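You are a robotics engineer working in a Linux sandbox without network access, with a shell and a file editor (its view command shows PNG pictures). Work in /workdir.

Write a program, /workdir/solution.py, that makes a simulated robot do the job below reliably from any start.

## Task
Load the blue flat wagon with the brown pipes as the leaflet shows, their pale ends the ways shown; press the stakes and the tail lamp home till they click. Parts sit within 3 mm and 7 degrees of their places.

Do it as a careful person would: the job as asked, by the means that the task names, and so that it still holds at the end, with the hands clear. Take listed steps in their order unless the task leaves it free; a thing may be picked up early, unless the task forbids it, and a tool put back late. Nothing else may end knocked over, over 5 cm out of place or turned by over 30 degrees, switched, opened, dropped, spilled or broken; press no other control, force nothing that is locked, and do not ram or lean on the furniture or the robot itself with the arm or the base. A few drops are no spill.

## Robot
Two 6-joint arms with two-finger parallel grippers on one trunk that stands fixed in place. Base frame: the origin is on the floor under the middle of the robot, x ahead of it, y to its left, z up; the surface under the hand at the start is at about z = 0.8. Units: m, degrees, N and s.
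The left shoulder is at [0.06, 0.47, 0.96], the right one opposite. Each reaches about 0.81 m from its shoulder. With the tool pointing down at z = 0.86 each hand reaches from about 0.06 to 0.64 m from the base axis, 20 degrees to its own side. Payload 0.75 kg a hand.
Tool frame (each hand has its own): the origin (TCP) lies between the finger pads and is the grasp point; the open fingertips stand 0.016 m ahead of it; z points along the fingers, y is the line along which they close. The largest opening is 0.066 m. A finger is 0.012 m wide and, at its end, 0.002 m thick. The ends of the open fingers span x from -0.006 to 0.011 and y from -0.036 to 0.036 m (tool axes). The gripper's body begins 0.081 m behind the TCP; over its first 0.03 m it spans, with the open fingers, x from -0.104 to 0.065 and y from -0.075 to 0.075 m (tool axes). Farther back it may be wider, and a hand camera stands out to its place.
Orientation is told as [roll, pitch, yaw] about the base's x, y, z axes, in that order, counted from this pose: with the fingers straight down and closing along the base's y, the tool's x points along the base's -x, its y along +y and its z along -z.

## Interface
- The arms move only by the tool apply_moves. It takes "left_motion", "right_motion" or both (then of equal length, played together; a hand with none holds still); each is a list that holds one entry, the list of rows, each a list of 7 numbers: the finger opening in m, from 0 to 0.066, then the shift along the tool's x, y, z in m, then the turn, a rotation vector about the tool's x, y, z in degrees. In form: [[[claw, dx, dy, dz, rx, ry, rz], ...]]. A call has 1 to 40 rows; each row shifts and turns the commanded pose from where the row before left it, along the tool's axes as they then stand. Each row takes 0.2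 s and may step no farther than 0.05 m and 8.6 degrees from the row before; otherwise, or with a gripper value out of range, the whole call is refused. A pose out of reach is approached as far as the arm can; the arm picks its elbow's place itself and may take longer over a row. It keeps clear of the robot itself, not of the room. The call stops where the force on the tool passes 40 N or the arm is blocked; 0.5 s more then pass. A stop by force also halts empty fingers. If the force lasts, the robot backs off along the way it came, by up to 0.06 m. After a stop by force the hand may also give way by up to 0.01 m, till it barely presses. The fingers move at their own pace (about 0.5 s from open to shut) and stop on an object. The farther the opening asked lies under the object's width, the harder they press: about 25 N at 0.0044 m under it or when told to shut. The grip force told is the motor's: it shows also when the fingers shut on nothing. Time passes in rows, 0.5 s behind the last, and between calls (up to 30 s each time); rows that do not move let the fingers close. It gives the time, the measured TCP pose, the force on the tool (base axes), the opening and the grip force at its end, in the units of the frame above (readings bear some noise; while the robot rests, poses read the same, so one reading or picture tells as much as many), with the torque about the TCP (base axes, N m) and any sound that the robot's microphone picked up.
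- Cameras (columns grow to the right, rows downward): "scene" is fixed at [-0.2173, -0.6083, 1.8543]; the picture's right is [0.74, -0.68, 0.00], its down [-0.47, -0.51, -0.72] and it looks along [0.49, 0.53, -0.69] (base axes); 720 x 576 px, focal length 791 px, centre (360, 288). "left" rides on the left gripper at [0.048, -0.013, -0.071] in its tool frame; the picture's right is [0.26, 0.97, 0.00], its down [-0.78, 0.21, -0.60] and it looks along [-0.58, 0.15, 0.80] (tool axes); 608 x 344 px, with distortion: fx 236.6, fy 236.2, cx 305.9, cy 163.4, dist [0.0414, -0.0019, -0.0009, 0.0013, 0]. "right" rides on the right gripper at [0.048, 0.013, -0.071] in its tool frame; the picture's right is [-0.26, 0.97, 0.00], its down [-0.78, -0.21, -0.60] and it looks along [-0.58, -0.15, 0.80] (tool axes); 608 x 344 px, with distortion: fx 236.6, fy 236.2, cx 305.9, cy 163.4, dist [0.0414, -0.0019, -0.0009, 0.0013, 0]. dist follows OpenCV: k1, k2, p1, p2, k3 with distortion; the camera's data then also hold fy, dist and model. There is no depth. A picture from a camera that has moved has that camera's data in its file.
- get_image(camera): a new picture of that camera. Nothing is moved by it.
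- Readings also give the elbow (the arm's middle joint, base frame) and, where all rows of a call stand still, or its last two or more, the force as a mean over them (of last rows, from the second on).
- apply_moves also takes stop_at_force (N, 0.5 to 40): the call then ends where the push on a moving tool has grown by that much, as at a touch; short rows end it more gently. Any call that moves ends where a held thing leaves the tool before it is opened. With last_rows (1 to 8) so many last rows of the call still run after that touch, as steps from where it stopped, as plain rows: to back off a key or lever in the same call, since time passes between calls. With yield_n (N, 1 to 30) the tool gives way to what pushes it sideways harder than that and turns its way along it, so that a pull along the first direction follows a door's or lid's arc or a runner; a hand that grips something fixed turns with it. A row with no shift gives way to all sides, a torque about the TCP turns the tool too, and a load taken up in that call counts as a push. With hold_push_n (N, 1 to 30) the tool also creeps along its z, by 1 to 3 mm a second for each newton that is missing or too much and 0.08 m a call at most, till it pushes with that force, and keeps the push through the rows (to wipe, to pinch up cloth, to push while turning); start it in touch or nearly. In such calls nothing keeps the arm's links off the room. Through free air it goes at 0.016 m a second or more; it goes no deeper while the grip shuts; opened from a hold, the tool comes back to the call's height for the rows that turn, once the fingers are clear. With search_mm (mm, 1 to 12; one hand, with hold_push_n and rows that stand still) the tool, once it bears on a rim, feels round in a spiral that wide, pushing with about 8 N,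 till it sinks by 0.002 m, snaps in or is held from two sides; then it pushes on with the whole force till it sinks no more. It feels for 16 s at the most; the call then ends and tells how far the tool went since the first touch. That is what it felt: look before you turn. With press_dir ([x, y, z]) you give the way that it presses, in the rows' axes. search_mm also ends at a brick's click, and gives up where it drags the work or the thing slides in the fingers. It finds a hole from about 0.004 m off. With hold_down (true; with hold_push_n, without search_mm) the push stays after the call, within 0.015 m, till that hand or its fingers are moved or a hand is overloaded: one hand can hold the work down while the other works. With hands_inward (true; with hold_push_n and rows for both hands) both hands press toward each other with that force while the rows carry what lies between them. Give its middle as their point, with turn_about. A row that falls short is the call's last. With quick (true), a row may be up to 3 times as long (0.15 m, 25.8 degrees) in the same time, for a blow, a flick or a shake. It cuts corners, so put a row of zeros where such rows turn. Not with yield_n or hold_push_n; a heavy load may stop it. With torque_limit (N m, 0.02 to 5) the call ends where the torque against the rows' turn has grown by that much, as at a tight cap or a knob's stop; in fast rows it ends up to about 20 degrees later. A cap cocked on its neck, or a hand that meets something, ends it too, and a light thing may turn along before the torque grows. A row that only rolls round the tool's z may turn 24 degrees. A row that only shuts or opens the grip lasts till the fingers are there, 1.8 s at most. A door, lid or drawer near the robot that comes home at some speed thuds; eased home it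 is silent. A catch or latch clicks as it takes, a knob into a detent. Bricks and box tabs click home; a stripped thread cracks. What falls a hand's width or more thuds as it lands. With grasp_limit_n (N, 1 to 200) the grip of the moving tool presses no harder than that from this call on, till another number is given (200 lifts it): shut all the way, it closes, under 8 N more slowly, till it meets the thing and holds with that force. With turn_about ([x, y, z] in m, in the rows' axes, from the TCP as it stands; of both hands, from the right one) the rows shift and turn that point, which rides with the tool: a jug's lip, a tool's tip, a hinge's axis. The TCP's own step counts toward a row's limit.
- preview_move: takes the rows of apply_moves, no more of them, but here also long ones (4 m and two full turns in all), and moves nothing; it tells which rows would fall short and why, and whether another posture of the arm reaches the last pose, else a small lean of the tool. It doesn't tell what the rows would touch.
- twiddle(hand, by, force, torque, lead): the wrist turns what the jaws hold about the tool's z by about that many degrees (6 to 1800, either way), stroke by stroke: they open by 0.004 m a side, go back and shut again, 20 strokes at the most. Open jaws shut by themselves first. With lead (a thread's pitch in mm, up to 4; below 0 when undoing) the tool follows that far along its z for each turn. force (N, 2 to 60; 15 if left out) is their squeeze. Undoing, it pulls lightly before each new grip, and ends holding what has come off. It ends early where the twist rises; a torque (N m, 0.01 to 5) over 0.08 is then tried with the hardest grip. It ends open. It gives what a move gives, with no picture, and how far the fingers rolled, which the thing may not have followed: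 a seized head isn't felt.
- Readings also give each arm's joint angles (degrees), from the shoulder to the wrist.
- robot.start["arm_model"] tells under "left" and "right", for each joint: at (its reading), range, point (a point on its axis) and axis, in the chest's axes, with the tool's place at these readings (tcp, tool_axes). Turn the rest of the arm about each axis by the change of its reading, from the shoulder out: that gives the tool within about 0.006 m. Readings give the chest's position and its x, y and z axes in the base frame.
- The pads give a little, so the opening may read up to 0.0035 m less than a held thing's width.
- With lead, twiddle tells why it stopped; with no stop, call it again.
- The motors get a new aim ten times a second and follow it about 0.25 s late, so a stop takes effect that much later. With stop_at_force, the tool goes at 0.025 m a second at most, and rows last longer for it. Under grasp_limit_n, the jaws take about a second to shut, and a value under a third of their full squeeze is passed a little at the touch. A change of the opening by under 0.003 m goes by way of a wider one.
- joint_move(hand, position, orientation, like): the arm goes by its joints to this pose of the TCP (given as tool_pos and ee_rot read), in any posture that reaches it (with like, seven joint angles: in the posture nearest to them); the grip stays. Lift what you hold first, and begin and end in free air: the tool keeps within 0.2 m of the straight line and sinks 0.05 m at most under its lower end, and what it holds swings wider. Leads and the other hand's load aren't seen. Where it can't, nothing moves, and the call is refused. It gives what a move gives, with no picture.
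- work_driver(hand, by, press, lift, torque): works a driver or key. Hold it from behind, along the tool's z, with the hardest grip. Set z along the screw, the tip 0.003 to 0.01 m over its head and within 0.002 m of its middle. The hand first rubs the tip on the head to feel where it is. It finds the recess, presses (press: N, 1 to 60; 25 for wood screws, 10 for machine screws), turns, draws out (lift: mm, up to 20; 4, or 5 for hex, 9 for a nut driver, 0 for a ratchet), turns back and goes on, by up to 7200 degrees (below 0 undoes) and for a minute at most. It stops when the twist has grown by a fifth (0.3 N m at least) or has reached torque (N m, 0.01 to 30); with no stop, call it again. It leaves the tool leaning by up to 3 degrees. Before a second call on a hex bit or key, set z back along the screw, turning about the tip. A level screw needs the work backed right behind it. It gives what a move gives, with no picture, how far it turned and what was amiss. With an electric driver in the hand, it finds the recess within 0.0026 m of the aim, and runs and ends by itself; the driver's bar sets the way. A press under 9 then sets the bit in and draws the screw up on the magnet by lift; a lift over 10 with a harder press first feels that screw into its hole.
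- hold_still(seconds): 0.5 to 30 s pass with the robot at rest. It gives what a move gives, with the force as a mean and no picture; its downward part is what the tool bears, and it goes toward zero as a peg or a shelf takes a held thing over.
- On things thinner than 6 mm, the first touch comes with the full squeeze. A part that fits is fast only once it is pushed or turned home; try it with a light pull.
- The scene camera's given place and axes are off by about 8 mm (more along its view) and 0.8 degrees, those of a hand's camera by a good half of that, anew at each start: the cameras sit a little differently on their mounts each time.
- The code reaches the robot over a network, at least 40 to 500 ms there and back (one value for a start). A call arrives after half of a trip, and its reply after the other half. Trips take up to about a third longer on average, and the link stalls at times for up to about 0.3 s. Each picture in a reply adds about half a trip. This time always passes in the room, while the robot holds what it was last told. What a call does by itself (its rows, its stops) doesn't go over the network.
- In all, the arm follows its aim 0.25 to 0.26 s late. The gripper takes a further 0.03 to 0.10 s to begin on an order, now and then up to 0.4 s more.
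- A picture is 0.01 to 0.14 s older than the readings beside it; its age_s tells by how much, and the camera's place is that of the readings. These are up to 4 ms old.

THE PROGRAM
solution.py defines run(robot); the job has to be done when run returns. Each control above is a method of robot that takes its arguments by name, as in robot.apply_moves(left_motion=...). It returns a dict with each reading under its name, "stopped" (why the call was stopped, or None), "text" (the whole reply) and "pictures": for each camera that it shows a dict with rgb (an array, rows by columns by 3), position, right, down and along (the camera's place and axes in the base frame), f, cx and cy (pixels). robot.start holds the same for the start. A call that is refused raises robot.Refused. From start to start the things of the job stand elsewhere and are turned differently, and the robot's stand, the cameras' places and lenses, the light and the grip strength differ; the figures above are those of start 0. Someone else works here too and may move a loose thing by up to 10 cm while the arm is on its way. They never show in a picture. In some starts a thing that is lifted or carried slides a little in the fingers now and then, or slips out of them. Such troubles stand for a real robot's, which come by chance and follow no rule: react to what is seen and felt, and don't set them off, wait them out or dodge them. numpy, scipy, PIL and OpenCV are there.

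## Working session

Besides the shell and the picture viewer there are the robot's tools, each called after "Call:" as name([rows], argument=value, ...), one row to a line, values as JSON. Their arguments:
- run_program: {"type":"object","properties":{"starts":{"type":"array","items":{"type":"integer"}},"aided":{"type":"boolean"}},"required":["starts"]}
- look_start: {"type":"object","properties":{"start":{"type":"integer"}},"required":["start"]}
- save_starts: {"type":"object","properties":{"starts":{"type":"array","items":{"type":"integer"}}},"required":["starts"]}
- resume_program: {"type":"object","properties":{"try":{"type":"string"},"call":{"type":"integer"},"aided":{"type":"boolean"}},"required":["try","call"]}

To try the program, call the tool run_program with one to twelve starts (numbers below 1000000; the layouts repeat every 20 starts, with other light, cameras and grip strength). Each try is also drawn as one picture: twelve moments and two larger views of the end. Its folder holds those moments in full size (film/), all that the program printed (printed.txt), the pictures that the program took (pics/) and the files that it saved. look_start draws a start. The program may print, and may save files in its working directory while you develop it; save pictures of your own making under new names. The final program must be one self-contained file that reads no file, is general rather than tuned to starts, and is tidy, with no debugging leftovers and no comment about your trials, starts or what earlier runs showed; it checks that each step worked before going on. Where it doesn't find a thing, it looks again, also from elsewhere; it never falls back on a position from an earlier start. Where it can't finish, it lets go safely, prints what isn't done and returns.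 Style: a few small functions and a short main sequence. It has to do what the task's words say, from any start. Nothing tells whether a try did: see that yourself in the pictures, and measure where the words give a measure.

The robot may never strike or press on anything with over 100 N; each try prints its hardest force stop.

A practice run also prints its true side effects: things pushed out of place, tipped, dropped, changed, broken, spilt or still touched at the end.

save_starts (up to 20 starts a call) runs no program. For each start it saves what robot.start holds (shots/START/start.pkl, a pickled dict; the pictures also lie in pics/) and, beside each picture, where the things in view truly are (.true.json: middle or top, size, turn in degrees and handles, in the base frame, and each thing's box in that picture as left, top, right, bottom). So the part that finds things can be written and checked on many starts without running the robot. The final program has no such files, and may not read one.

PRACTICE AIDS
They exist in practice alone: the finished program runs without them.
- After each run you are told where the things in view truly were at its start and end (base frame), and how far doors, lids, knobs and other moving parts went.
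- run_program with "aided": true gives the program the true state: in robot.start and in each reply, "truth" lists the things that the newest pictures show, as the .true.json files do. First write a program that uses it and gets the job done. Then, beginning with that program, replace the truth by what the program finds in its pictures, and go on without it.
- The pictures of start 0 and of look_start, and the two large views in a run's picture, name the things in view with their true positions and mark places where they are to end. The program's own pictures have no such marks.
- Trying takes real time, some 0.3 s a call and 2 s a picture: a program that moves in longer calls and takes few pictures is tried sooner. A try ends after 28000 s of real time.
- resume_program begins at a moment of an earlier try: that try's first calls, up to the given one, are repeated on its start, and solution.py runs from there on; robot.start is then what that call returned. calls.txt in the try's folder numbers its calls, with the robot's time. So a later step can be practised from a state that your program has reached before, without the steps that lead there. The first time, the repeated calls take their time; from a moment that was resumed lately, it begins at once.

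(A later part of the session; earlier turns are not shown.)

```bash
cd /workdir && cat src/e_parts.py src/f_motion.py
```

```text
# ---------------------------------------------------------------- the parts (long axis: x)

UPRIGHT = spin("y", -90)
PADS = shift(3.5, 0, 8)
ROLLS, HALF_TURN = spin("x", np.arange(0, 360, 12)), spin("z", np.array([0, 180]))
# The top of half a saddle, as x and z from its middle: hump, groove and shoulder.
SADDLE_TOP = np.array([(0, 6), (4.4, 6), (19, -3.2), (31, 5.5)])
SADDLE_SIDE, RING_TOP, RING_RADIUS, RING_HOLE = 6.9, 5.8, 7.5, 4.5


def rod(radius, start, end):
    return post(0, 0, radius, start, end).at(spin("y", 90))


def rod_outline(eye, radius, start, end, look, ends=(-1, 1), spacing=3.0):
    """The silhouette of a cylinder round the x axis."""
    facing = np.degrees(np.arctan2(eye[2], eye[1]))
    grazing = np.degrees(np.arccos(min(radius / (norm(eye[1:]) + 1e-9), 1)))
    edges = [line(start * X + radius * out, end * X + radius * out, -out, look, int((end - start) / spacing))
             for out in spin("x", facing + np.array([-grazing, grazing]))[:, :3, 1]]
    for side in ends:
        out = spin("x", np.arange(0, 360, 15))[:, :3, 1]
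        rim = (start if side < 0 else end) * X + radius * out
        on_silhouette = (((eye - rim) * out).sum(1) > 0) != (side * (eye - rim)[:, 0] > 0)
        edges.append(edge(rim, np.cross(X, out), -out - side * X, look)[on_silhouette])
    return np.vstack(edges)


def stake_outline(eye):
    return np.vstack([rod_outline(eye, 3.7, -39, 39, YELLOW, (), 2),
                      rod_outline(eye, 3.4, -39.8, 39.8, YELLOW, spacing=100)])


def pipe_outline(eye):
    out = spin("x", np.degrees(np.arctan2(eye[2], eye[1])) + np.arange(-56, 57, 8))[:, :3, 1]
    return np.vstack([rod_outline(eye, 10.45, -75, 60, BROWN, (-1,), 4),
                      rod_outline(eye, 12.6, 62, 75, WOOD, (1,)),
                      edge(62 * X + 12.6 * out, np.cross(X, out), X, PALE)])


def lamp_outline(eye):
    return np.vstack([rod_outline(eye, 6.7, -12, -5, RED, spacing=1.5),
                      rod_outline(eye, 6.7, 4, 9, RED, spacing=1.5)])


def saddle_outline(eye):
    edges = []
    for end, s in itertools.product((-1, 1), repeat=2):
        profile = SADDLE_TOP if s * eye[1] < SADDLE_SIDE else [(0, -6), (31, -6)]
        edges += [line((end * x0, SADDLE_SIDE * s, z0), (end * x1, SADDLE_SIDE * s, z1), -s * Y, WOOD,
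                       int((x1 - x0) / 2.4)) for (x0, z0), (x1, z1) in zip(profile, profile[1:])]
    for x in (-38, 38):
        rim = circle((x, 0, RING_TOP), RING_RADIUS, WOOD, 24)
        rim[((eye - rim[:, :3]) * rim[:, 6:9]).sum(1) < 0, 2] = -6
        edges += [rim[abs(rim[:, 0]) > 34], circle((x, 0, RING_TOP), RING_HOLE, np.negative(WOOD), 24)]
    return np.vstack(edges)


def rod_skin(radius, start, end):
    x, angle = combinations(np.linspace(start, end, int((end - start) / 6) + 2), np.radians(np.arange(0, 360, 36)))
    return np.c_[x, radius * np.cos(angle), radius * np.sin(angle)]


def saddle_skin():
    x, side, level = combinations(np.arange(-45, 46, 2.5), (-1, 1), (0, 0.5, 1))
    half = np.where(abs(x) < 35, SADDLE_SIDE, np.sqrt(np.maximum(RING_RADIUS ** 2 - (abs(x) - 38) ** 2, 0)))
    return np.c_[x, side * half, level * (np.interp(abs(x), *SADDLE_TOP.T) + 6) - 6]


def marks(colour, weight, xs, ys=0, zs=0):
    """Points of a part that have a colour, or with a weight below zero have not."""
    return colour, weight, np.stack(combinations(xs, ys, zs), -1)


def balls(xs, radius):
    return np.stack(combinations(xs, 0, 0, radius), -1)


def holds(places, leans, depths):
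    """Poses of a part in the tool frame, with one of its places between the pads."""
    place, lean, depth = combinations(places, leans, depths)
    return shift(3.5, 0, depth) @ spin("y", lean) @ shift(x=-place)


@dataclass(eq=False)
class Kind:
    name: str
    count: int
    width: float
    solids: list
    balls: np.ndarray
    skin: np.ndarray
    outline: object
    colours: list
    rests: list          # how it stands or lies on a level place, the usual way first
    turns: np.ndarray    # the turns that leave it as it is
    holds: np.ndarray


STAKE = Kind("stake", 4, 8, [rod(4, -40, 40)], balls(np.linspace(-36, 36, 13), 4),
             rod_skin(4, -40, 40), stake_outline,
             [marks("yellow", 1, range(-24, 37, 10)), marks("yellow", -0.5, (-10, 20), (-9, 9))],
             [shift(z=40) @ UPRIGHT, shift(z=4)], (HALF_TURN[:, None] @ ROLLS).reshape(-1, 4, 4),
             holds((0, 12, 24), np.arange(34, 147, 7), (8, 16.5)))
PIPE = Kind("pipe", 6, 21, [rod(10.5, -75, 62), rod(12.7, 62, 75)],
            np.vstack([balls(np.linspace(-66, 54, 13), 10.5), balls(65, 13)]),
            np.vstack([rod_skin(10.7, -75, 62), rod_skin(12.7, 62, 75)]), pipe_outline,
            [marks("brown", 0.8, range(-68, 58, 18), (-5, 5)), marks("brown", -0.5, (-55, -20, 20, 50), (-18, 18)),
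             marks("brown", -0.3, (-84, 71)), marks("wood", 0.2, 69, (-6, 0, 6)), marks("wood", -0.15, -82, (-6, 0, 6))],
            [shift(z=16), shift(z=11.5)], ROLLS,
            holds((-66, -58, -25, -12, 0, 12, 25, 50), np.r_[-50:51:10, 130:231:10], (8, 12)))
SADDLE = Kind("saddle", 4, 14.5, [box((-31, 31), (-7, 7), (-6, -3)), box((-9, 9), (-7, 7), (-6, 4)),
                                *[post(x, 0, 7, -6, RING_TOP) for x in (-38, 38)]],
              balls(np.linspace(-39, 39, 11), 6), saddle_skin(), saddle_outline,
              [marks("wood", 0.8, range(-28, 29, 8), (-3, 3), 1), marks("wood", 0.2, (-38, 38), (-5.5, 5.5), 1),
               marks("wood", -0.6, (-30, -10, 10, 30), (-14, 14)), marks("wood", -0.3, (-52, 52))],
              [shift(z=6)], HALF_TURN, holds(0, np.arange(120, 241, 5), (11.5, 13, 14.5)))
LAMP = Kind("lamp", 1, 14, [rod(7, -12, 9), rod(3, 9, 12)], balls((-5, 4), 7), rod_skin(7.2, -12, 9), lamp_outline,
            [marks("red", 1, (7, 9), (-3, 3), (-3, 3)), marks("red", -0.6, 8, (-13, 13), (-13, 13))],
            [shift(z=12) @ UPRIGHT, shift(z=7)], ROLLS, holds(3, np.arange(34, 147, 7), (9, 12)))
KINDS = (STAKE, PIPE, SADDLE, LAMP)
REVERSED = shift(x=-13) @ spin("z", 180)  # a pipe the other way round, its brown part in the same place


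@dataclass(eq=False)
class Part:
    kind: Kind
    pose: np.ndarray

    def solids(self):
        return [solid.at(self.pose) for solid in self.kind.solids]

    def balls(self):
        return np.c_[moved(self.pose, self.kind.balls[:, :3]), self.kind.balls[:, 3]]

    def is_on_wagon(self):
        x, y, z = self.pose[:3, 3]
        return abs(x) < 50 and abs(y) < 125 and z > DECK

    def rise(self):
        """How far it has to go straight up to come free."""
        between_stakes = self.is_on_wagon() and self.kind in (PIPE, SADDLE)
        return max(24.0, between_stakes * (STAKE_TOP + 18 - self.pose[2, 3]))

    def opening(self):
        return self.kind.width + (6 if self.is_on_wagon() or self.kind is SADDLE or self.pose[0, 3] > 80 else 9)

    def edges(self, view, solids, frame):
        """Its outline as a view shows it, in the axes of a frame, and the share that is not hidden."""
        edges = self.kind.outline((inv(self.pose) @ view.pose)[:3, 3])
        seen = view.sees(moved(self.pose, edges[:, :3]), solids + self.solids())
        edges, inside = edges[seen], inv(frame) @ self.pose
        edges[:, :3] = moved(inside, edges[:, :3])
        edges[:, 3:9] = (edges[:, 3:9].reshape(-1, 3) @ inside[:3, :3].T).reshape(-1, 6)
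        return edges, seen.mean()


def fit_part(views, part, frame, spread, solids, blurs=COARSE):
    """Fits a part whose pose is as doubtful as `spread` in the axes of `frame`."""
    inside, pose = inv(frame) @ part.pose, frame
    for schedule in (blurs, FINE):
        edges, seen = zip(*[Part(part.kind, pose @ inside).edges(view, solids, pose) for view in views])
        fit = Fit(zip(views, edges), frame, spread, schedule, pose)
        pose = fit.pose
    fit.pose, fit.seen = pose @ inside, max(seen)
    return fit


def fit_resting(views, part, spread, solids, slides=(0,)):
    """Fits a part at rest, which may be propped up; a pipe may also lie the other way round, or farther along."""
    guesses = [part.pose]
    if part.kind is PIPE:
        guesses = [part.pose @ shift(x=x) @ turn for turn in (np.eye(4), REVERSED) for x in slides]
    fits = [fit_part(views, Part(part.kind, guess), shift(*guess[:3, 3]), spread, solids) for guess in guesses]
    fit = max(fits, key=lambda fit: fit.merit + 3 * (fit.pose[:3, 0] @ part.pose[:3, 0] > 0))
    propped = fit_part(views, Part(part.kind, fit.pose), shift(*fit.pose[:3, 3]), (6, 6, 6, 5, 5, 5), solids)
    note("propped", part.kind.name, untwist(inv(fit.pose) @ propped.pose), propped.merit - fit.merit, propped.support - fit.support) if propped.merit > fit.merit + 3 else None  # DBG
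    return propped if min(propped.merit - fit.merit, propped.support - fit.support) > 6 else fit


def likeness(maps, kind, poses):
    return sum(weight * evidence(maps, colour, moved(poses, points)).mean(-1)
               for colour, weight, points in kind.colours)


def board_tint(views):
    """The board's colour in one camera, from its brightest and greyest pixels."""
    points = np.stack(combinations(*[np.arange(*span, 8) for span in BOARD], 0), -1)
    colour = np.vstack([sample(view.logarithm(), view.project(points[view.sees(points, WAGON + [LEAFLET])]))
                        for view in views])
    tint = -np.diff(colour[colour.sum(1) > np.median(colour.sum(1))], axis=1)
    return np.median(tint[tint.sum(1) < np.percentile(tint.sum(1), 60)], 0)


def candidates(maps, kind, ground):
    """Poses on points of the ground where the colours suit a kind of part, and a bonus for usual ones."""
    colour, _, points = kind.colours[0]
    poses, bonus = [], []
    for rest in kind.rests:
        places = ground[evidence(maps, colour, ground + moved(rest, points).mean(0) * Z) > 0.3]
        yaws = np.zeros(1) if rest[2, 0] > 0.5 else np.arange(0, 180 if kind is SADDLE else 360, 5)
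        found = (shift(*places.T)[:, None] @ spin("z", yaws) @ rest).reshape(-1, 4, 4)
        for point in points[[2, -3]]:
            found = found[evidence(maps, colour, moved(found, point[None])[:, 0]) > 0.15]
        if kind is PIPE:
            cradled = (norm((found[:, None, :2, 3] - CRADLES) / (5, 35)).min(1) < 1) & (abs(found[:, 0, 0]) < 0.15)
            found = found[cradled == (rest is kind.rests[0])]
        poses.append(found)
        bonus.append(np.full(len(found), 0.15 * (rest[2, 0] > 0.5)))
    return np.concatenate(poses), np.concatenate(bonus)


def search_parts(maps, kind, count, ground, solids):
    """Up to `count` parts of a kind that stand or lie on the given ground."""
    (poses, bonus), parts = candidates(maps, kind, ground), []
    for _ in range(count + 4):
        scores = likeness(maps, kind, poses) + bonus
        poses, bonus, scores = (values[scores > 0.4] for values in (poses, bonus, scores))
        if len(parts) == count or not len(poses):
            break
        part = Part(kind, poses[scores.argmax()])
        centres = part.balls()[:, :3]
        best = sorted(maps, key=lambda colours: -colours.clearness(centres, colours.view.project(centres)).sum())
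        fit = fit_resting([colours.view for colours in best[:3]], part, (4, 4, 1, 0.5, 0.5, 5),
                          solids + [solid for other in parts for solid in other.solids()], (0, -5, 5))
        note("found", kind.name, fit.pose[:3, 3], fit.pose[:3, 0], scores.max(), fit.share, fit.seen)  # DBG
        if fit.share > max(0.3, 1 - scores.max()) and fit.seen > 0.25:
            part.pose = fit.pose
            parts.append(part)
            for colours in maps:
                colours.erase(part.balls()[:, :3], part.balls()[:, 3])
        apart = distance(poses[:, :3, 3], part.solids()) > 5
        poses, bonus = poses[apart], bonus[apart]
    return parts

# ---------------------------------------------------------------- moving among things

def clearance(arm, q, solids, opening=None):
    """The least gap between solids and the arm with what it holds."""
    centres, radii = arm.body(q, opening or max(arm.opening, arm.width))
    if arm.load:
        load = arm.load.balls()
        centres = np.concatenate([centres, moved(arm.tool(q), load[:, :3])], -2)
        radii = np.r_[radii, load[:, 3]]
    return np.minimum((distance(centres, solids, 70.0) - radii).min(-1), 28)


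def between(arm, start, end, step=5.0):
    """Joint readings on the way to `end`, so close that no part of the hand skips a step."""
    tools = arm.tool(np.linspace(start, end, 6))
    change = untwist(inv(tools[:-1]) @ tools[1:])
    length = (norm(change[:, :3]) + 2.5 * norm(change[:, 3:])).sum()
    return np.linspace(start, end, int(length / step) + 2)[1:]


def straight(arm, start, end, step=4.0):
    """Joint readings that take the tool along a straight line."""
    change = untwist(inv(start) @ end)
    count = int((norm(change[:3]) + 2 * norm(change[3:])) / step) + 1
    return arm.solve(start @ twist(np.outer(np.arange(1, count + 1) / count, change)))


def branch_out(arm, goal, is_free):
    """Grows ways from both ends, first straight up and then ever more at random, until they meet."""
    trees, chance = ([[arm.q]], [[goal]]), np.random.default_rng(0)
    for attempt in range(1200):
        own, other = trees[attempt % 2], trees[1 - attempt % 2]
        slack, wildness = min(attempt / 700, 0.6), np.clip((attempt - 8) / 30, 0, 1)
        branch = own[int(len(own) * chance.random() ** (0.6 * wildness + 1e-6))]
        step, turn = wildness * chance.normal(size=(2, 3))
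        step = unit(Z + 1.5 * step) * (35 + 30 * wildness * chance.uniform(-1, 1))
        via = arm.solve(shift(*step) @ arm.tool(branch[-1]) @ twist((0, 0, 0, *(7 * turn))))
        if not np.isnan(via[0]) and is_free(branch[-1], via, slack):
            own.append(branch + [via])
            for mate in (other[-1], min(other, key=lambda way: norm(way[-1] - via))):
                if is_free(via, mate[-1], slack):
                    return (own[-1] + mate[::-1])[::-1 if attempt % 2 else 1], slack
    raise Setback("there is no free way")


def route(arm, goal, solids, margin):
    """Joint readings on a way that keeps clear of solids, less so only near its ends."""
    ends = np.array([arm.q, goal])
    end_gaps, end_places = clearance(arm, ends, solids) - 1.5, arm.tool(ends)[:, :3, 3]

    def is_free(start, end, slack):
        path = between(arm, start, end)
        for q in (path[::-6], path):
            wanted = np.minimum(margin, (end_gaps + 0.15 * norm(arm.tool(q)[:, None, :3, 3] - end_places)).min(1))
            if (clearance(arm, q, solids) < wanted - slack * np.maximum(wanted, 3)).any():
                return False
        return True

    stops, slack = ([arm.q, goal], 0) if is_free(arm.q, goal, 0) else branch_out(arm, goal, is_free)
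    legs = []
    while len(stops) > 1:
        far = next(k for k in range(len(stops) - 1, 0, -1) if k == 1 or is_free(stops[0], stops[k], slack))
        legs.append(between(arm, stops[0], stops[far]))
        stops = stops[far:]
    note("route", len(legs), slack) if slack > 0.1 else None  # DBG
    return legs


def travel(arm, goal, solids, margin=16.0):
    """Moves to joint readings, slowly where things are near."""
    if np.isnan(goal[0]):
        raise Setback("the place is out of reach")
    rows = []
    for path in route(arm, goal, solids, margin):
        gaps, index = clearance(arm, path, solids), -1
        while index < len(path) - 1:
            ahead = gaps[max(index - 4, 0):index + 10].min()
            index += int(np.clip(min(ahead / 4, (len(path) - index) / 2, len(rows) + 2), 1, 7))
            rows.append(path[index])
    arm.follow(np.array(rows))


def viewpoints(arm, target, ranges, solids, margin=16.0):
    """Joint readings from which the camera has a point in the clear part of its picture."""
    length, heading, tilt, roll = combinations(ranges, np.arange(0, 360, 30), (4, 16, 28, 40, 52), np.arange(0, 360, 20))
    eye = arm.mount[:3, 3]
    sight = shift(*eye) @ spin("z", 15 * arm.side) @ spin("y", -20)
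    tool = (shift(*target) @ spin("z", heading) @ spin("y", 180 - tilt) @ spin("z", roll)
            @ shift(z=-length) @ inv(sight))
    q = arm.solve(tool)
    usable = ~np.isnan(q[:, 0]) & (abs(q[:, 3]) < 70) & (abs(q[:, 5]) < 150) & (q[:, 4] > 20) & (q[:, 2] > 32)
    q, tilt = q[usable], tilt[usable]
    free = clearance(arm, q, solids) >= margin
    return q[free], tilt[free]


def steepest_viewpoint(arm, target, length, solids):
    """How awkward the best view of a point from about `length` away is, and its joint readings."""
    q, tilt = viewpoints(arm, target, length, solids)
    if not len(q):
        return np.inf, np.full(6, np.nan)
    costs = tilt + 0.1 * norm(q - arm.q) + 0.1 * abs(q[:, 3])
    return costs.min(), q[costs.argmin()]


def look_at(arm, target, length, solids):
    travel(arm, steepest_viewpoint(arm, target, length, solids)[1], solids)
    return arm.look()


def rest(arm, solids):
    """Draws the arm back to its own side."""
    goal = joints(arm.side, shift(210, 70 * arm.side, 130) @ spin("y", 180))
    if norm(goal - arm.q) > 5:
        travel(arm, goal, solids)


def find_wagon(arm, other):
    """The arm's first sighting of the wagon, from where it starts or from further places."""
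    views = []
    known = other.errors[:2] - other.shoulder[:2] if other.sightings else None
    for x, y, lean in ((None, None, None), (270, 100, 15), (270, 40, 25), (300, 160, 0), (250, -20, 10)):
        if x is not None:
            goal = joints(arm.side, shift(*((x, y - 130 * (arm.side + 1) / 2, 1080) - arm.shoulder)) @ spin("y", 180 - lean))
            arm.follow(between(arm, arm.q, goal, 25))
        views.append(arm.look())
        if len(views) < 2 or not arm.find_fingers(views):
            continue
        for view in views[::-1]:
            arm.locate(view)
            fit = search_wagon(view, (500, 100), 250) if known is None else search_wagon(view, -known, 70)
            if fit:
                arm.errors[:2] -= fit.pose[:2, 3]
                seen = inv(view.pose) @ fit.pose
                arm.locate(view)
                fit.pose = view.pose @ seen
                arm.calibrate(view, fit)
                return views
    raise Setback(f"the {arm.name} camera does not find the wagon")


def calibrate(arm, views, solids, count):
    """Looks at the wagon from postures as unlike as can be; returns the pictures."""
    for number in range(count):
        ranges = (300,) if number == 0 else (220, 280) if number < 3 else (150, 200, 260)
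        q, tilt = viewpoints(arm, (0, -15, DECK), ranges, solids, 27 if number < 3 else 20)
        if not len(q):
            continue
        used = np.array([sighting[0] for sighting in arm.sightings])
        novelty = norm((q[:, None] - used) * (3, 1.5, 1, 1, 1, 0.6)).min(1)
        choice = np.argmax(np.minimum(novelty, 25 + 20 * number) - 0.8 * tilt - 0.1 * norm(q - arm.q))
        travel(arm, q[choice], solids, 20)
        view = arm.look()
        views.append(view)
        fit = search_wagon(view, (0, 0), 36) if number < 3 else fit_wagon(view, WAGON, (5, 5, 5, 2, 2, 2))
        if fit:
            fit = fit_wagon(view, WAGON + [LEAFLET], (20, 20, 20, 5, 5, 5), fit.pose, FINE)
            note("wagon", untwist(fit.pose), fit.support, fit.share)  # DBG
            if fit.support > 60 and fit.share > 0.35:
                arm.calibrate(view, fit)
    return views
```

```bash
cd /workdir && cat src/g_bench.py src/h_plan.py
```

```text
# ---------------------------------------------------------------- knowing where the parts are

LOOKOUTS = [(-125, -70), (-125, 60), (-135, 200), (-135, 340), (80, 30), (80, -80), (-115, -226), (25, -226)]
FURTHER_LOOKOUTS = [(-140, 470), (-70, -130), (90, -180), (-60, 150), (70, 110), (-50, -300), (70, -290)]
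UNSEEN_PARTS = box((-200, 110), (-320, 560), (0, 82))


class Bench:
    """The two arms, and the parts as far as they are known."""

    def __init__(self, robot):
        self.left, self.right = self.arms = Arm(robot, "left"), Arm(robot, "right")
        self.loose, self.loaded, self.clutter = [], [], []

    def missing(self, kind):
        held = [arm.load for arm in self.arms if arm.load]
        return kind.count - sum(part.kind is kind for part in self.loose + self.loaded + held)

    def solids(self, without=None):
        parts = [part for part in self.loose + self.loaded if part is not without]
        return FIXTURES + WAGON + [solid for part in parts for solid in part.solids()]

    def make_room(self, arm=None, further_solids=()):
        """Draws back all arms but one."""
        for other in self.arms:
            if other is not arm:
                rest(other, self.solids() + list(further_solids))

    def look_at(self, spots, length):
        """Colour maps of spots on the board, each from the arm on its side."""
        maps = []
        for x, y in sorted(spots, key=lambda spot: spot[1] < -150):
            arm = self.right if y < -150 else self.left
            self.make_room(arm)
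            with contextlib.suppress(Setback):
                view = look_at(arm, (x, y, 0), length, self.solids() + [UNSEEN_PARTS])
                maps.append(ColourMap(view, arm.tint, self.solids()))
        return maps

    def search(self, maps):
        """Adds the missing parts that the pictures show."""
        ground = np.stack(combinations(np.arange(-186, 150, 3), np.arange(-330, 560, 3), 0), -1)
        ground = ground[distance(ground + 5 * Z, FIXTURES + WAGON) > 0]
        for colours, part in itertools.product(maps, self.loose + self.loaded):
            colours.erase(part.balls()[:, :3], part.balls()[:, 3])
        for kind in filter(self.missing, KINDS if maps else ()):
            self.loose += search_parts(maps, kind, self.missing(kind), ground, self.solids())

    def find_missing(self, near):
        """Looks for missing parts, first around a point, then all over the board and from closer by."""
        spots, maps = sorted(LOOKOUTS + FURTHER_LOOKOUTS, key=lambda spot: norm(spot - near[:2])), []
        for length, some in itertools.product((230, 175), (spots[:4], spots[4:9], spots[9:])):
            if any(map(self.missing, KINDS)):
                maps += self.look_at(some, length)
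                self.search(maps)

    def get_bearings(self):
        """Each arm finds the wagon, learns its own errors and looks over its side of the board."""
        for arm in self.arms:
            arm.take_command()
        maps = []
        for arm, other, count in ((self.left, self.right, 8), (self.right, self.left, 6)):
            rest(other, self.solids() + [UNSEEN_PARTS] if other.sightings else [])
            views = calibrate(arm, find_wagon(arm, other), self.solids() + [UNSEEN_PARTS], count)
            for view in views:
                arm.locate(view)
            arm.tint = board_tint(views)
            maps += [ColourMap(view, arm.tint, self.solids()) for view in views]
            maps += self.look_at([spot for spot in LOOKOUTS if (spot[1] < -150) == (arm is self.right)], 230)
        self.search(maps)
        self.find_missing(np.array((-130, 400)))


# ---------------------------------------------------------------- choosing how to hold a part

OUT_OF_REACH, AWKWARD = 1e3, 12.0
JOINT_RESERVE = np.array([3, 4, 7, 3, 4, 4])
APPROACH = 32
CHANCE = np.random.default_rng(0)


def tip_hidden(arm, holds):
    """By how many degrees a stake's lower end is outside the part of the picture that the fingers leave clear."""
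    x, _, z = (moved(holds, -36 * X[None])[:, 0] - arm.mount[:3, 3]).T
    return np.clip(abs(np.degrees(np.arctan2(-x, z)) - 13) - 7, 0, 12)


def mishap_costs(arm, holds):
    """Holds like those that have just failed are avoided."""
    return sum(0.5 + 1.5 * (norm(untwist(inv(hold) @ holds)) < 15) for hold in arm.failed_holds)


def hold_costs(arm, kind):
    """What speaks against each hold: the part off balance, hard to see or near the palm."""
    palm = arm.balls[arm.balls[:, 4] == 0]
    gap = (distance(moved(inv(kind.holds), palm[:, :3]), kind.solids, 60.0) - palm[:, 3]).min(1)
    pads = (inv(kind.holds) @ PADS)[:, :3, 3]
    costs = OUT_OF_REACH * (gap < 4) + 0.03 * abs(pads[:, 0]) + 0.3 * abs(pads[:, 2])
    if kind is STAKE:
        costs += 0.5 * tip_hidden(arm, kind.holds) + 4 * (arm.name == "right")
    if kind is PIPE:
        costs += 3 * np.maximum(-kind.holds[:, 2, 0] * np.sign(kind.holds[:, 0, 0]) - 0.3, 0)
    return costs + mishap_costs(arm, kind.holds)


def tool_costs(arm, tools, openings, rise, solids, leeway=0.0, reserve=JOINT_RESERVE):
    """How awkward it is to have the tool at each pose, and on its way there and back."""
    tilt = np.degrees(np.arccos(np.clip(-tools[..., 2, 2], -1, 1)))
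    costs, usable, crowding = np.square(tilt / 45), tilt < 70, np.zeros(tilt.shape)
    doubt = np.clip(np.r_[10 - arm.balls[:, 2], np.full(11, 200)] / 30, 0, 8)
    for stage, tool in enumerate([tools, shift(z=rise) @ tools, tools @ shift(z=-15), tools @ shift(z=-APPROACH)]):
        q = arm.solve(tool[usable], reserve)
        usable[usable] = reached = ~np.isnan(q[:, 0])
        q = q[reached]
        centres, radii = arm.body(q, np.broadcast_to(openings, tilt.shape)[usable])
        gaps = distance(centres, solids, 60.0) - radii - doubt
        strain = np.square(np.maximum(60 - q[:, 2], 0) / 15) + np.square(np.maximum(30 - q[:, 4], 0) / 12)
        costs[usable] += (strain + np.square(q[:, 3] / 70) + np.square(q[:, 5] / 150)) / 2 * (stage < 2)
        crowding[usable] = np.maximum(crowding[usable], np.exp(-np.minimum(gaps, 20) / 2).sum(1) / 2)
        usable[usable] = gaps.min(1) > 0.3 - leeway
    return np.where(usable, costs + crowding, OUT_OF_REACH)


def reach_costs(arm, part, solids, holds, *slack):
    """For each hold, how awkward it is to have a part at its place, and its best pose there."""
    poses = part.pose @ part.kind.turns
    costs = tool_costs(arm, poses[:, None] @ inv(holds), part.opening(), part.rise(), solids, *slack)
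    return costs.min(0), poses[costs.argmin(0)]


def reaches(arms, part, solids):
    return [reach_costs(arm, part, solids, part.kind.holds) for arm in arms]


@dataclass(eq=False)
class Move:
    """One arm takes a part, which it thinks of as being at `source`, and puts it at `target`."""
    cost: float
    arm: Arm
    part: Part
    hold: np.ndarray
    source: np.ndarray
    target: Part
    opening: float
    is_askew: bool = False


def best_move(arms, part, picks, target, places):
    moves = []
    for arm, (pick, sources), (place, _) in zip(arms, picks, places):
        costs = pick + place + hold_costs(arm, part.kind)
        best = costs.argmin()
        moves.append(Move(costs[best], arm, part, part.kind.holds[best], sources[best], target, part.opening()))
    return min(moves, key=lambda move: move.cost)


def layovers(kind, solids, count=8):
    """Free places where a part can be put down and taken up anew."""
    x, y, yaw = combinations(range(-170, -84, 14), [*range(-120, 71, 14), 420, 500], (0, 30, 60, 90, 120, 150))
    fitting = {STAKE: yaw < 0, PIPE: yaw == 90, SADDLE: yaw >= 0, LAMP: yaw == 0}[kind]
    poses = (shift(x, y) @ spin("z", yaw) @ kind.rests[kind is PIPE])[fitting]
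    if kind is PIPE:
        poses = np.concatenate([shift(*np.transpose(CRADLES), 16) @ spin("z", 90), poses])
    centres = moved(poses, kind.balls[:, :3])
    gaps = (distance(centres, [solid for solid in solids if solid not in GROUND]) - kind.balls[:, 3]).min(1)
    free = (gaps > 10) & (centres[..., 0] - kind.balls[:, 3] > BOARD[0][0]).all(1)
    chosen = []
    for pose in poses[free][np.argsort(-np.minimum(gaps[free], 22), kind="stable")]:
        if all(norm((pose - other)[:3, 3]) + 60 * norm((pose - other)[:3, 0]) > 45 for other in chosen):
            chosen.append(pose)
    return [Part(kind, pose @ turn) for pose in chosen[:count] for turn in HALF_TURN[:1 + (kind is PIPE)]]


def squared(kind, holds):
    """Holds as they become when the pads shut and turn the part flat to them."""
    across = holds[:, :3, :3] @ kind.turns[:, :3, 1].T
    nearest = across[np.arange(len(holds)), :, across[:, 1].argmax(1)]
    turns = unit(np.cross(nearest, Y)) * np.degrees(np.arccos(np.minimum(nearest[:, 1:2], 1)))
    return PADS @ twist(np.c_[0 * turns, turns]) @ inv(PADS) @ holds


def pinch_poses(part, settings):
    place, heading, roll, lean, depth = settings.T
    return (shift(*moved(part.pose, np.outer(place, X)).T) @ spin("z", heading) @ spin("x", roll)
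            @ spin("y", 180 + lean) @ shift(-3.6, 0, -depth))


def pinches(part, settings):
    """Tool poses that meet a part askew, the opening that each needs, and how unsure its hold is."""
    tools, roll = pinch_poses(part, settings), settings[:, 2]
    x, y, z = np.moveaxis(moved(inv(tools) @ part.pose, part.kind.skin), -1, 0)
    low, high = finger_section(z)[:2]
    inside = np.minimum(np.minimum(x - low, high - x), 15 - z)
    sides = [(np.where(chosen, y, 20).min(1), np.where(chosen, y, -20).max(1))
             for chosen in (inside > -2, (inside > 2) & (z > -8), (inside > 4) & (z > -8))]
    width, gripped, well_gripped = np.diff(sides, axis=1)[:, 0]
    tools = tools @ shift(y=np.mean(sides[0], 0))
    tips = moved(tools, np.array([(3.6, 0, 16)]))[:, 0, 2] - 4.8 * abs(tools[:, 2, 0]) - (width / 2 + 4) * abs(tools[:, 2, 1])
    doubts = ((tools[:, :3, 1] @ part.pose[:3, 0] / 0.38) ** 4 + np.square(roll / 20) + np.square(width - gripped) / 6
              + np.square(np.maximum(part.kind.width - gripped, 0)) + np.clip(part.kind.width - well_gripped, 0, 4)
              + 4 * np.square(np.maximum(0.7 - tips, 0)))
    return tools, abs(width) + 5, doubts


def dig_out(bench, arm, part, extra):
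    """Moves into the open for a part that is hemmed in, found by trying pinches and varying the best."""
    kind, solids = part.kind, bench.solids(part)
    grazing = [GROUND[0].at(shift(z=-4)), *solids[1:]]
    settings = (0, 0, 0, 0, 13) + (kind.skin[:, 0].max(), 180, 36, 60, 5) * CHANCE.uniform(-1, 1, (600000, 5))
    tools = pinch_poses(part, settings)
    settings = settings[(abs(tools[:, :3, 1] @ part.pose[:3, 0]) < 0.7) & ~np.isnan(arm.solve(tools, JOINT_RESERVE)[:, 0])]
    settings = settings[np.argsort(pinches(part, settings[:20000])[2])[:6000]] if len(settings) else settings
    for spread in (6, 5, 4, 3, 2, 1.5, 1, 0):
        if not len(settings):
            return []
        tools, openings, doubts = pinches(part, settings)
        holds = inv(tools) @ part.pose
        overhead = distance(moved(tools @ squared(kind, holds), kind.balls[:, :3]) + 38 * Z, solids)
        costs = (doubts + np.maximum(9 - overhead, 0).sum(1) / 8 + mishap_costs(arm, holds)
                 + tool_costs(arm, tools, openings, part.rise(), grazing, 9))
        best = np.argsort(costs)[:60]
        changes = spread * np.array([0.6, 1.5, 1, 1, 0.3]) * CHANCE.normal(size=(25, len(best), 5))
        settings = np.vstack([settings[best], *(settings[best] + changes)])
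    moves = []
    note("pinch", arm.name, costs[best[0]], doubts[best[0]], settings[0], openings[best[0]], np.degrees(np.arcsin(tools[best[0], :3, 1] @ part.pose[:3, 0])), overhead[best[0]].min())  # DBG
    for spot in layovers(kind, solids + bench.clutter, 40):
        totals = costs[best] + reach_costs(arm, spot, solids, squared(kind, holds[best]), 1.5)[0]
        choice = best[totals.argmin()]
        later = least_effort(bench, spot, solids + extra) + abs(spot.pose[1, 3]) / 300
        moves.append(Move(totals.min() + later, arm, part, holds[choice], part.pose, spot, openings[choice], True))
    return moves


def least_effort(bench, part, solids):
    return min(costs.min() for costs, _ in reaches(bench.arms, part, solids))


def plan(bench, parts, home, coming=()):
    """The first move of the cheapest way to bring one of the parts home, by a layover if need be.

    `coming` are the parts that will be on the wagon by the time this one goes there.
    """
    arms, kind = bench.arms, home.kind
    extra = [solid for part in coming for solid in part.solids()]
    at_home = reaches(arms, home, bench.solids(parts[0] if len(parts) == 1 else None) + extra)
    moves = [best_move(arms, part, reaches(arms, part, bench.solids(part) + extra), home, at_home) for part in parts]
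    best = min(moves, key=lambda move: move.cost)
    least = best.cost
    if least > AWKWARD:
        at_parts = [reaches(arms, part, bench.solids(part)) for part in parts]
        solids = bench.solids(parts[0] if len(parts) == 1 else None)
        spots = layovers(kind, solids + bench.clutter)
        if kind is PIPE and home.pose[0, 3] > 0 and not coming:
            spots.append(Part(kind, shift(x=-2 * home.pose[0, 3]) @ home.pose))
        for spot in spots:
            at_spot = reaches(arms, spot, solids)
            second = best_move(arms, spot, reaches(arms, spot, solids + extra) if coming else at_spot, home, at_home)
            for part, at_part in zip(parts, at_parts):
                first = best_move(arms, part, at_part, spot, at_spot)
                if first.cost + second.cost + 3 < least:
                    least, best = first.cost + second.cost + 3, first
    if least > 2 * AWKWARD:
        for move in [move for part in parts for arm in arms for move in dig_out(bench, arm, part, extra)]:
            if move.cost + AWKWARD / 3 < least:
                least, best = move.cost + AWKWARD / 3, move
    note("plan", kind.name, best.arm.name, least, best.target is home, (inv(best.hold) @ PADS)[:3, 3], best.source[:3, 3], best.target.pose[:3, 3], inv(best.hold)[:3, 1])  # DBG
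    if least >= OUT_OF_REACH:
        raise Setback(f"no {kind.name} can be brought to its place")
    return best


def leaflet():
    """The parts at their places on the wagon, in the order of the leaflet's steps."""
    steps = [Part(STAKE, shift(x, y, STAKE_TOP - 40) @ UPRIGHT) for x, y in SOCKETS]
    for layer, pale_way in enumerate((-90, 90, -90)):
        height = 67.6 + 26.6 * layer
        steps += [Part(PIPE, shift(x, 0, height) @ spin("z", pale_way)) for x in (19, -19)]
        if layer < 2:
            steps += [Part(SADDLE, shift(0, y, height + 16.5)) for y in (-42, 42)]
    return steps + [Part(LAMP, shift(*PIN, DECK + 13) @ UPRIGHT)]
```

```bash
cd /workdir && cat src/i_handle.py src/j_main.py src/x_dev.py src/y_dig.py
```

```text
# ---------------------------------------------------------------- taking and placing

IN_PADS, GENTLE = np.array([1, 0, 1, 0, 1, 0]), 6


def glide(arm, *tools, step=4.0, touching=False):
    """Takes the tool through poses along straight lines."""
    legs = [straight(arm, start, end, step) for start, end in zip((arm.tool(), *tools), tools)]
    arm.follow(np.vstack(legs), touching)


def is_holding(arm, kind):
    return kind.width - 4.5 < arm.width < kind.width + 7 and arm.opening == 0


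def watch(arm, part, tool, narrow, solids):
    """A picture of a part from near the place where the fingers go in."""
    travelling, view, options = arm.opening, copy.deepcopy(arm.last_view), []
    for opening, back, lift in itertools.product((WIDE_OPEN, narrow), (90, 60, 32), (0, 35, 80)):
        view.q, view.width = arm.solve(shift(z=lift) @ tool @ shift(z=-back)), opening
        if not np.isnan(view.q[0]) and min(clearance(arm, view.q, solids + part.solids(), width)
                                           for width in (opening, travelling)) > 5:
            arm.locate(view)
            options.append((part.edges(view, solids, np.eye(4))[1] - 0.004 * (lift + abs(back - 80)), view.q, opening))
    if not options:
        return look_at(arm, part.pose[:3, 3], (150, 190, 230), solids + part.solids())
    _, q, opening = max(options, key=lambda option: option[0])
    travel(arm, q, solids + part.solids())
    arm.grip(opening)
    return arm.look()


def take(bench, move):
    """Looks at the part from close by and grips it."""
    arm, kind, solids = move.arm, move.part.kind, bench.solids(move.part)
    part = Part(kind, move.source)
    view = watch(arm, part, part.pose @ inv(move.hold), move.opening, solids)
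    fit = fit_resting([view], part, (2.5, 2.5, 0.7, 0.7, 0.7, 2.5), solids)
    note("before", kind.name, (fit.pose - part.pose)[:3, 3], fit.share, fit.seen)  # DBG
    note("overlay", view.number, kind.name, fit.pose, None)  # DBG
    if fit.share < 0.4 and not part.is_on_wagon():
        bench.loose.remove(move.part)
        raise Setback(f"the {kind.name} is not where it was")
    part.pose = move.part.pose = fit.pose
    if part.pose[:3, 0] @ move.source[:3, 0] < 0:
        raise Setback("the pipe lies the other way round")
    tool = part.pose @ inv(move.hold)
    arm.grip(move.opening)
    travel(arm, arm.solve(tool @ shift(z=-APPROACH)), solids + part.solids(), 8)
    bench.loose.remove(move.part)
    if not close_on(arm, tool, GENTLE if move.is_askew else FULL_SQUEEZE) or not is_holding(arm, kind):
        release(arm, part)
        raise Setback(f"the fingers did not get the {kind.name}")
    offset = untwist(inv(arm.tool() @ PADS) @ part.pose @ inv(move.hold) @ PADS)
    arm.hold = squared(kind, PADS @ twist([offset * IN_PADS]) @ inv(PADS) @ move.hold)[0]
    arm.load = Part(kind, arm.hold)
    if kind is PIPE:
        arm.grip(0)


def close_on(arm, tool, squeeze):
    """Brings the pads to their place and shuts them, unless something is in the way."""
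    glide(arm, tool @ shift(z=-26), tool @ shift(z=-1.5))
    for attempt in range(5):
        left = norm(((arm.tool() - tool) @ PADS)[:3, 3])
        if left > (np.inf, 8, 6, 5, 4)[attempt]:
            note("blocked", left, arm.force)  # DBG
            return False
        if left < 1.2 or attempt == 4:
            break
        glide(arm, tool, touching=left > 3)
    arm.grip(0, squeeze)
    note("gripped", arm.width, (arm.tool() @ PADS - tool @ PADS)[:3, 3], arm.force)  # DBG
    return True


def lift(arm, part, solids):
    """Lifts the load clear; from the board it is first drawn away from what it could catch on."""
    tool, things = arm.tool(), [solid for solid in solids if solid not in GROUND]
    balls = np.vstack([arm.load.balls(), Part(part.kind, inv(tool) @ part.pose).balls()])
    gap = (distance(moved(shift(z=(8, 24, 40)) @ tool, balls[:, :3]), things) - balls[:, 3]).min()
    if gap > 9 or part.is_on_wagon() or part.pose[2, 0] > 0.5:
        return glide(arm, shift(z=part.rise()) @ tool, step=6)
    pads = shift(*(tool @ PADS)[:3, 3])
    changes = np.linspace(0, 1, 1200)[:, None] * (18, 22, 0, 0, 0, 16) * CHANCE.normal(size=(1200, 6))
    tools = np.stack([shift(z=height) @ pads @ twist(share * changes) @ inv(pads) @ tool
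                      for share, height in ((0.2, 5), (0.6, 7), (1, 8), (1, 22), (1, 36), (1, 50))], 1)
    q = arm.solve(tools)
    usable = ~np.isnan(q).any((1, 2)) | ~changes.any(1)
    changes, tools, (centres, radii) = changes[usable], tools[usable], arm.body(np.nan_to_num(q[usable]), arm.width)
    hand_gaps = (distance(centres, solids, 60.0) - radii).min(2)
    load_gaps = (distance(moved(tools, balls[:, :3]), things) - balls[:, 3]).min(2)
    costs = (np.exp(1 - hand_gaps / 2).sum(1) + np.exp(1.5 - load_gaps / 3.5) @ (0, 0.1, 0.3, 1, 1, 1)
             + norm(changes) / 40)
    note("way out", changes[costs.argmin()], costs.min(), costs[0], hand_gaps[costs.argmin()], load_gaps[costs.argmin()])  # DBG
    best = costs.argmin()
    if load_gaps[best, 3:].min() < 1:
        glide(arm, shift(z=-7) @ tools[best, 2], step=3, touching=True)
        release(arm, part)
        raise Setback(f"the {part.kind.name} could only be drawn aside")
    glide(arm, *tools[best, [0, 2, 5]], step=3, touching=True)


def release(arm, part):
    """Takes the pressure off, opens the fingers and backs away."""
    glide(arm, arm.tool(), touching=True)
    arm.grip(max(part.opening(), arm.width + 6))
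    arm.load = None
    glide(arm, arm.tool() @ shift(z=-APPROACH))


def see_load(arm, view, solids):
    """Fits the load's pose in the fingers, allowing that it may have slid."""
    kind, tool = arm.load.kind, arm.tool(view.q)
    arm.locate(view, [arm.side])

    def fit_from(along, across, turn, spread):
        pose = tool @ PADS @ spin("y", turn) @ inv(PADS) @ arm.hold @ shift(along, 0, across)
        return fit_part([view], Part(kind, pose), tool @ PADS, spread, solids)

    fit = fit_from(0, 0, 0, (1, 0.3, 1, 0.4, 0.4 if kind is LAMP else 1.5, 0.4))
    slides = list(itertools.product((0, -7, 7), (0, -6, 6), (0, -10, 10)))
    if fit.share < 0.45:
        slides += itertools.product((-39, -31, -23, -15, 15, 23, 31, 39), [0], (0, -10, 10))
    slid = max((fit_from(*slide, (3, 0.3, 3, 0.4, 6, 0.4)) for slide in slides), key=lambda fit: fit.merit + fit.support)
    show = lambda f: untwist(inv(PADS) @ inv(tool) @ f.pose @ inv(arm.hold) @ PADS)[::2]  # DBG
    note("inhand", show(fit), fit.share, fit.support, fit.merit, "slid", show(slid), slid.share, slid.support, slid.merit)  # DBG
    if min(slid.merit - fit.merit, slid.support - fit.support) > 6 and slid.share > 0.36:
        fit, arm.hold = slid, inv(tool) @ slid.pose
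    arm.load.pose = inv(tool) @ fit.pose
    arm.locate(view)
    return Part(kind, fit.pose)


def see_wagon(bench, view, solids):
    """Where the wagon seems to be in a picture that also shows further solids."""
    stakes = [other for other in bench.loaded if other.kind is STAKE]
    fit = fit_wagon(view, bench.solids() + solids, (1, 1, 1, 0.3, 0.3, 0.3), blurs=FINE, stakes=stakes)
    note("local", untwist(fit.pose), fit.support, fit.share)  # DBG
    return fit.pose


def fitting(bench, arm, target):
    """The target, turned as suits the way that the load sits in the fingers."""
    (cost,), (pose,) = reach_costs(arm, target, bench.solids(), arm.load.pose[None], 2.5, 0.4 * JOINT_RESERVE)
    if cost >= OUT_OF_REACH:
        raise Setback(f"the {target.kind.name} does not sit right in the fingers")
    return Part(target.kind, pose)


def sight(bench, arm, target):
    """Sees the load in the fingers; returns the pose that a target seems to have from here."""
    if not is_holding(arm, arm.load.kind):
        raise Setback(f"the {arm.load.kind.name} has slipped out of the fingers")
    view, hold = arm.look(), arm.hold
    held = see_load(arm, view, bench.solids())
    if arm.hold is not hold:
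        fitting(bench, arm, target)
    wagon = see_wagon(bench, view, held.solids())
    note("overlay", view.number, held.kind.name, held.pose, wagon)  # DBG
    return wagon @ target.pose


def miss(arm, goal):
    """How far the load is from a pose, with the height taken at its higher end."""
    ends = arm.load.kind.balls[[0, -1], :3]
    offsets = moved(arm.tool() @ arm.load.pose, ends) - moved(goal, ends)
    return np.r_[offsets[:, :2].mean(0), offsets[:, 2].max()]


def lower(arm, goal, *heights, step=2.0, touching=True):
    glide(arm, *[shift(z=height) @ goal @ inv(arm.load.pose) for height in heights], step=step, touching=touching)
    note("lower", heights, miss(arm, goal), arm.force)  # DBG
    return miss(arm, goal)


def feed_in(arm, aim, gate, seat):
    """Lowers the load past the height where it meets a hole or a pin, trying a little aside where it catches.

    `aim` sights the pose it is to get; `seat` takes it the rest of the way and tells whether it is home.
    """
    goal = aim()
    for attempt in range(14):
        lower(arm, goal, gate + 7, step=3, touching=False)
        x, y, yaw = CHANCE.normal(size=3) * np.clip(0.25 * (attempt - 1), 0, 0.9)
        goal = aim()
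        goal = shift(*goal[:3, 3] + (x, y, 0)) @ spin("z", 0.5 * yaw) @ shift(*-goal[:3, 3]) @ goal
        if lower(arm, goal, gate + 4, gate - 8, step=1.2)[2] < gate - 3.5 and seat(arm, goal):
            return goal
    raise Setback(f"the {arm.load.kind.name} does not go in")


def set_down(arm, goal):
    return lower(arm, goal, 3, -2)[2] < 4


def press_home(arm, goal):
    for height in (-1, -4, -7, -11):
        if not arm.has_clicked and miss(arm, goal)[2] < 7.5:
            lower(arm, goal, height)
    return arm.has_clicked


def slide(arm, length):
    """Moves a pipe along its grooves until the readings show that it has gone that far."""
    goal = aim = shift(y=length, z=0.7) @ arm.tool()
    for attempt in range(5):
        left = ((goal - arm.tool()) @ PADS)[1, 3]
        if abs(left) < 0.5:
            break
        aim = shift(y=np.clip(left, -1.5, 1.5) * (attempt > 0)) @ aim
        glide(arm, aim, step=1.5, touching=True)
        note("slide", length, ((goal - arm.tool()) @ PADS)[:3, 3], arm.force)  # DBG


def lay_pipe(bench, arm, target):
    lower(arm, sight(bench, arm, target), 20, step=3, touching=False)
    goal = sight(bench, arm, target)
    if lower(arm, goal, 6)[2] < 9:
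        lower(arm, goal, -0.5)
    if miss(arm, goal)[2] > 17:
        raise Setback("the pipe does not go in")
    slide(arm, -miss(arm, goal)[1])


def put(bench, arm, target):
    """Puts the load down and lets go of it."""
    target, arm.has_clicked = fitting(bench, arm, target), False
    travel(arm, arm.solve(shift(z=target.rise()) @ target.pose @ inv(arm.load.pose)), bench.solids())
    if not target.is_on_wagon():
        lower(arm, target.pose, 10, -0.5)
    elif target.kind is PIPE:
        lay_pipe(bench, arm, target)
    elif target.kind is SADDLE:
        feed_in(arm, lambda: sight(bench, arm, target), STAKE_TOP + 4 - target.pose[2, 3], set_down)
    else:
        feed_in(arm, lambda: sight(bench, arm, target), SOCKET_TOP - DECK - 0.5, press_home)
    release(arm, target)


def check_spot(bench, move):
    """Makes sure that nothing has come to lie where a part is to be put down on the board."""
    arm, spot = move.arm, move.target
    colours = ColourMap(look_at(arm, spot.pose[:3, 3], (190, 230), bench.solids()), arm.tint, bench.solids())
    points = moved(spot.pose, spot.kind.skin)
    names = ["brown", "yellow", "red"] + ["wood"] * int(distance(points, GROUND[1:]).min() > 5)
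    points = points[distance(points, move.part.solids()) > 25]
    covered = sum(evidence([colours], name, points) for name in names) > 0.5
    note("spot", covered.sum(), len(points))  # DBG
    if covered.sum() > 8:
        bench.clutter += spot.solids()
        bench.loose = [part for part in bench.loose if norm((part.pose - spot.pose)[:3, 3]) > 160]
        raise Setback(f"something lies where the {spot.kind.name} was to be put down")


def inspect(bench, arm, target):
    """A part as a steep picture shows it, or None if neither arm sees it at its place."""
    is_pipe = target.kind is PIPE
    point, lengths = moved(target.pose, 50 * is_pipe * X[None])[0], (150, 190)

    def effort(viewer):
        return steepest_viewpoint(viewer, point, lengths, bench.solids() + target.solids())[0] + 8 * (viewer is not arm)

    for viewer in sorted(bench.arms, key=effort):
        with contextlib.suppress(Setback):
            bench.make_room(viewer, target.solids())
            view = look_at(viewer, point, lengths, bench.solids() + target.solids())
            held = Part(STAKE, viewer.tool() @ viewer.load.pose).solids() if viewer.load else []
            wagon = see_wagon(bench, view, target.solids() + held)
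            solids = [solid.at(wagon) for solid in bench.solids()] + held
            fit = fit_resting([view], Part(target.kind, wagon @ target.pose), (2, 2.5, 1, 1, 1, 2), solids, range(-24, 25, 6))
            note("inspect", viewer.name, target.kind.name, (inv(wagon) @ fit.pose - target.pose)[:3, 3], (inv(wagon) @ fit.pose - target.pose)[:3, 0] * 57, fit.share, fit.seen)  # DBG
            note("overlay", view.number, target.kind.name, fit.pose, wagon)  # DBG
            if fit.share > 0.35 and fit.seen > 0.25:
                return Part(target.kind, inv(wagon) @ fit.pose)
    return None

# ---------------------------------------------------------------- the job

def is_in_line(part, home):
    """Whether a part lies at its place on the wagon, or only too far along it."""
    offset = abs(part.pose - home.pose)
    return home.is_on_wagon() and offset[0, 3] < 4 and offset[2, 3] < 6 and offset[:3, 0].max() < 0.12


def carry(bench, move):
    """Makes a move; after a mishap the hand is freed first."""
    arm = move.arm
    bench.make_room(arm)
    if not move.target.is_on_wagon():
        check_spot(bench, move)
    try:
        take(bench, move)
        if move.part.kind is PIPE and is_in_line(move.part, move.target):
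            slide(arm, (move.target.pose - move.part.pose)[1, 3])
            release(arm, move.target)
        else:
            lift(arm, move.part, bench.solids())
            note("lifted", arm.width, arm.force)  # DBG
            put(bench, arm, move.target)
        arm.failed_holds.clear()
    except Setback:
        free_hand(bench, move)
        raise


def free_hand(bench, move):
    """Puts back what the hand still holds and takes the hand up out of the way."""
    arm, kind = move.arm, move.part.kind
    arm.failed_holds.append(move.hold)
    if arm.load and is_holding(arm, kind):
        glide(arm, shift(z=max(STAKE_TOP + 18 - (arm.tool() @ arm.load.pose)[2, 3], 0)) @ arm.tool())
        for place in [move.part] + layovers(kind, bench.solids() + bench.clutter):
            with contextlib.suppress(Setback):
                put(bench, arm, place)
                break
    if arm.opening == 0:
        release(arm, move.part)


def hemmed_in(bench, steps):
    """The loose parts that would be hard to take once the wagon is loaded."""
    load = [solid for step in steps for solid in step.solids()]
    return [part for part in bench.loose if part.kind is not STAKE
            and least_effort(bench, part, bench.solids(part) + load) > AWKWARD / 2]


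def clear_away(bench, steps):
    """Moves parts that the load would hem in into the open."""
    staying = []
    for _ in range(12):
        part = next((part for part in hemmed_in(bench, steps) if part not in staying), None)
        if not part:
            break
        staying.append(part)
        last = max(index for index, step in enumerate(steps) if step.kind is part.kind)
        try:
            move = plan(bench, [part], steps[last], steps[:last])
            if move.target is not steps[last]:
                staying.remove(part)
                carry(bench, move)
                bench.loose += filter(None, [inspect(bench, move.arm, move.target)])
        except Setback as setback:
            report(setback)
        bench.find_missing(part.pose[:3, 3])


def outcome(bench, move, tolerance):
    """The part as it lies after a move; stakes and lamp have shown by their click that they are home."""
    target = move.target
    if target.is_on_wagon() and target.kind in (STAKE, LAMP):
        return target
    part = inspect(bench, move.arm, target)
    if not part:
        bench.find_missing(target.pose[:3, 3])
        return target if target.is_on_wagon() and bench.missing(target.kind) else None
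    if is_in_line(part, target):
        offset = (part.pose - target.pose)[1, 3]
        return target if abs(offset) < tolerance or target.kind is SADDLE else Part(PIPE, shift(y=offset) @ target.pose)
    return part


def bring_home(bench, home):
    """Brings a part to its place on the wagon, however many moves that takes."""
    for attempt in range(10):
        if not any(part.kind is home.kind for part in bench.loose):
            bench.find_missing(home.pose[:3, 3])
        parts = [part for part in bench.loose if part.kind is home.kind]
        if not parts:
            raise Setback(f"no {home.kind.name} is to be found")
        move = plan(bench, [part for part in parts if part.is_on_wagon()][:1] or parts, home)
        try:
            carry(bench, move)
        except Setback as setback:
            report(setback)
            bench.find_missing(move.source[:3, 3])
            continue
        part = outcome(bench, move, min(1.4 + 0.2 * attempt, 2.6))
        if part is home:
            return bench.loaded.append(home)
        bench.loose += filter(None, [part])
    raise Setback(f"a {home.kind.name} could not be put in place")


def run(robot):
    robot = Spy(robot)  # DBG
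    bench, steps = Bench(robot), leaflet()
    try:
        bench.get_bearings()
        clear_away(bench, steps)
        for home in steps:
            bring_home(bench, home)
    except (Setback, robot.Refused) as problem:
        left_over = ", ".join(step.kind.name for step in steps if step not in bench.loaded)
        print(f"Not finished: {problem}. Still to go on the wagon: {left_over}.")
    with contextlib.suppress(Setback, robot.Refused):
        bench.make_room()
    print(round(robot.t), robot.n, round(time.process_time()))  # DBG
# ---------------------------------------------------------------- development only
import pickle, time, traceback
NOTES = []
LOGFILE = None
CURRENT = {}
def fmt(x):
    if isinstance(x, (np.ndarray, list, tuple)) and np.asarray(x).dtype != object and np.asarray(x).dtype.kind in 'fi':
        return '[' + ' '.join('%.2f' % v for v in np.ravel(x)) + ']'
    return '%.2f' % x if isinstance(x, (float, np.floating)) else str(x)
def note(kind, *a):
    global LOGFILE
    if LOGFILE is None: LOGFILE = open('log.txt', 'w'); CURRENT['pkl'] = open('notes.pkl', 'wb')
    rb = CURRENT.get('robot')
    if kind == 'view':
        v = a[1]; v.number = rb.n
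        rec = (kind, a[0], dict(rgb=v.rgb, q=v.q, width=v.width, pose=v.pose, n=rb.n, truth=rb.truth, **v.lens)); a = (a[0], v.pose[:3, 3], v.pose[:3, 2])
    else: rec = (kind, *a)
    try: pickle.dump(rec, CURRENT['pkl']); CURRENT['pkl'].flush()
    except Exception: pass
    if kind not in ('mount', 'overlay') and (kind != 'follow' or a[-1]):
        LOGFILE.write('%d %.0f %s %s\n' % (rb.n if rb else 0, rb.t if rb else 0, kind, ' '.join(fmt(x) for x in a))); LOGFILE.flush()
class Spy:
    def __init__(self, robot):
        self.robot, self.start, self.Refused, self.n, self.t, self.truth = robot, robot.start, robot.Refused, 0, 0, robot.start.get('truth')
        CURRENT['robot'] = self
    def __getattr__(self, name):
        def call(**k):
            r = getattr(self.robot, name)(**k); self.n += 1; self.t = r.get('time', self.t); self.truth = r.get('truth', self.truth)
            odd = {key: v for key, v in r.items() if not key.startswith(('left', 'right', 'chest')) and key not in ('text', 'pictures', 'truth', 'time') and v}
            if odd: note('reply', name, odd, [l for l in r['text'].split('\n') if not l.startswith(('left_', 'right_', 'chest', 'time', 'left joints', 'right joints'))])
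            return r
        return call

def run(robot):
    robot = Spy(robot)
    bench, steps = Bench(robot), leaflet()
    bench.get_bearings()
    clear_away(bench, steps)
    bench.make_room()
    print(round(robot.t), robot.n, round(time.process_time()))
```

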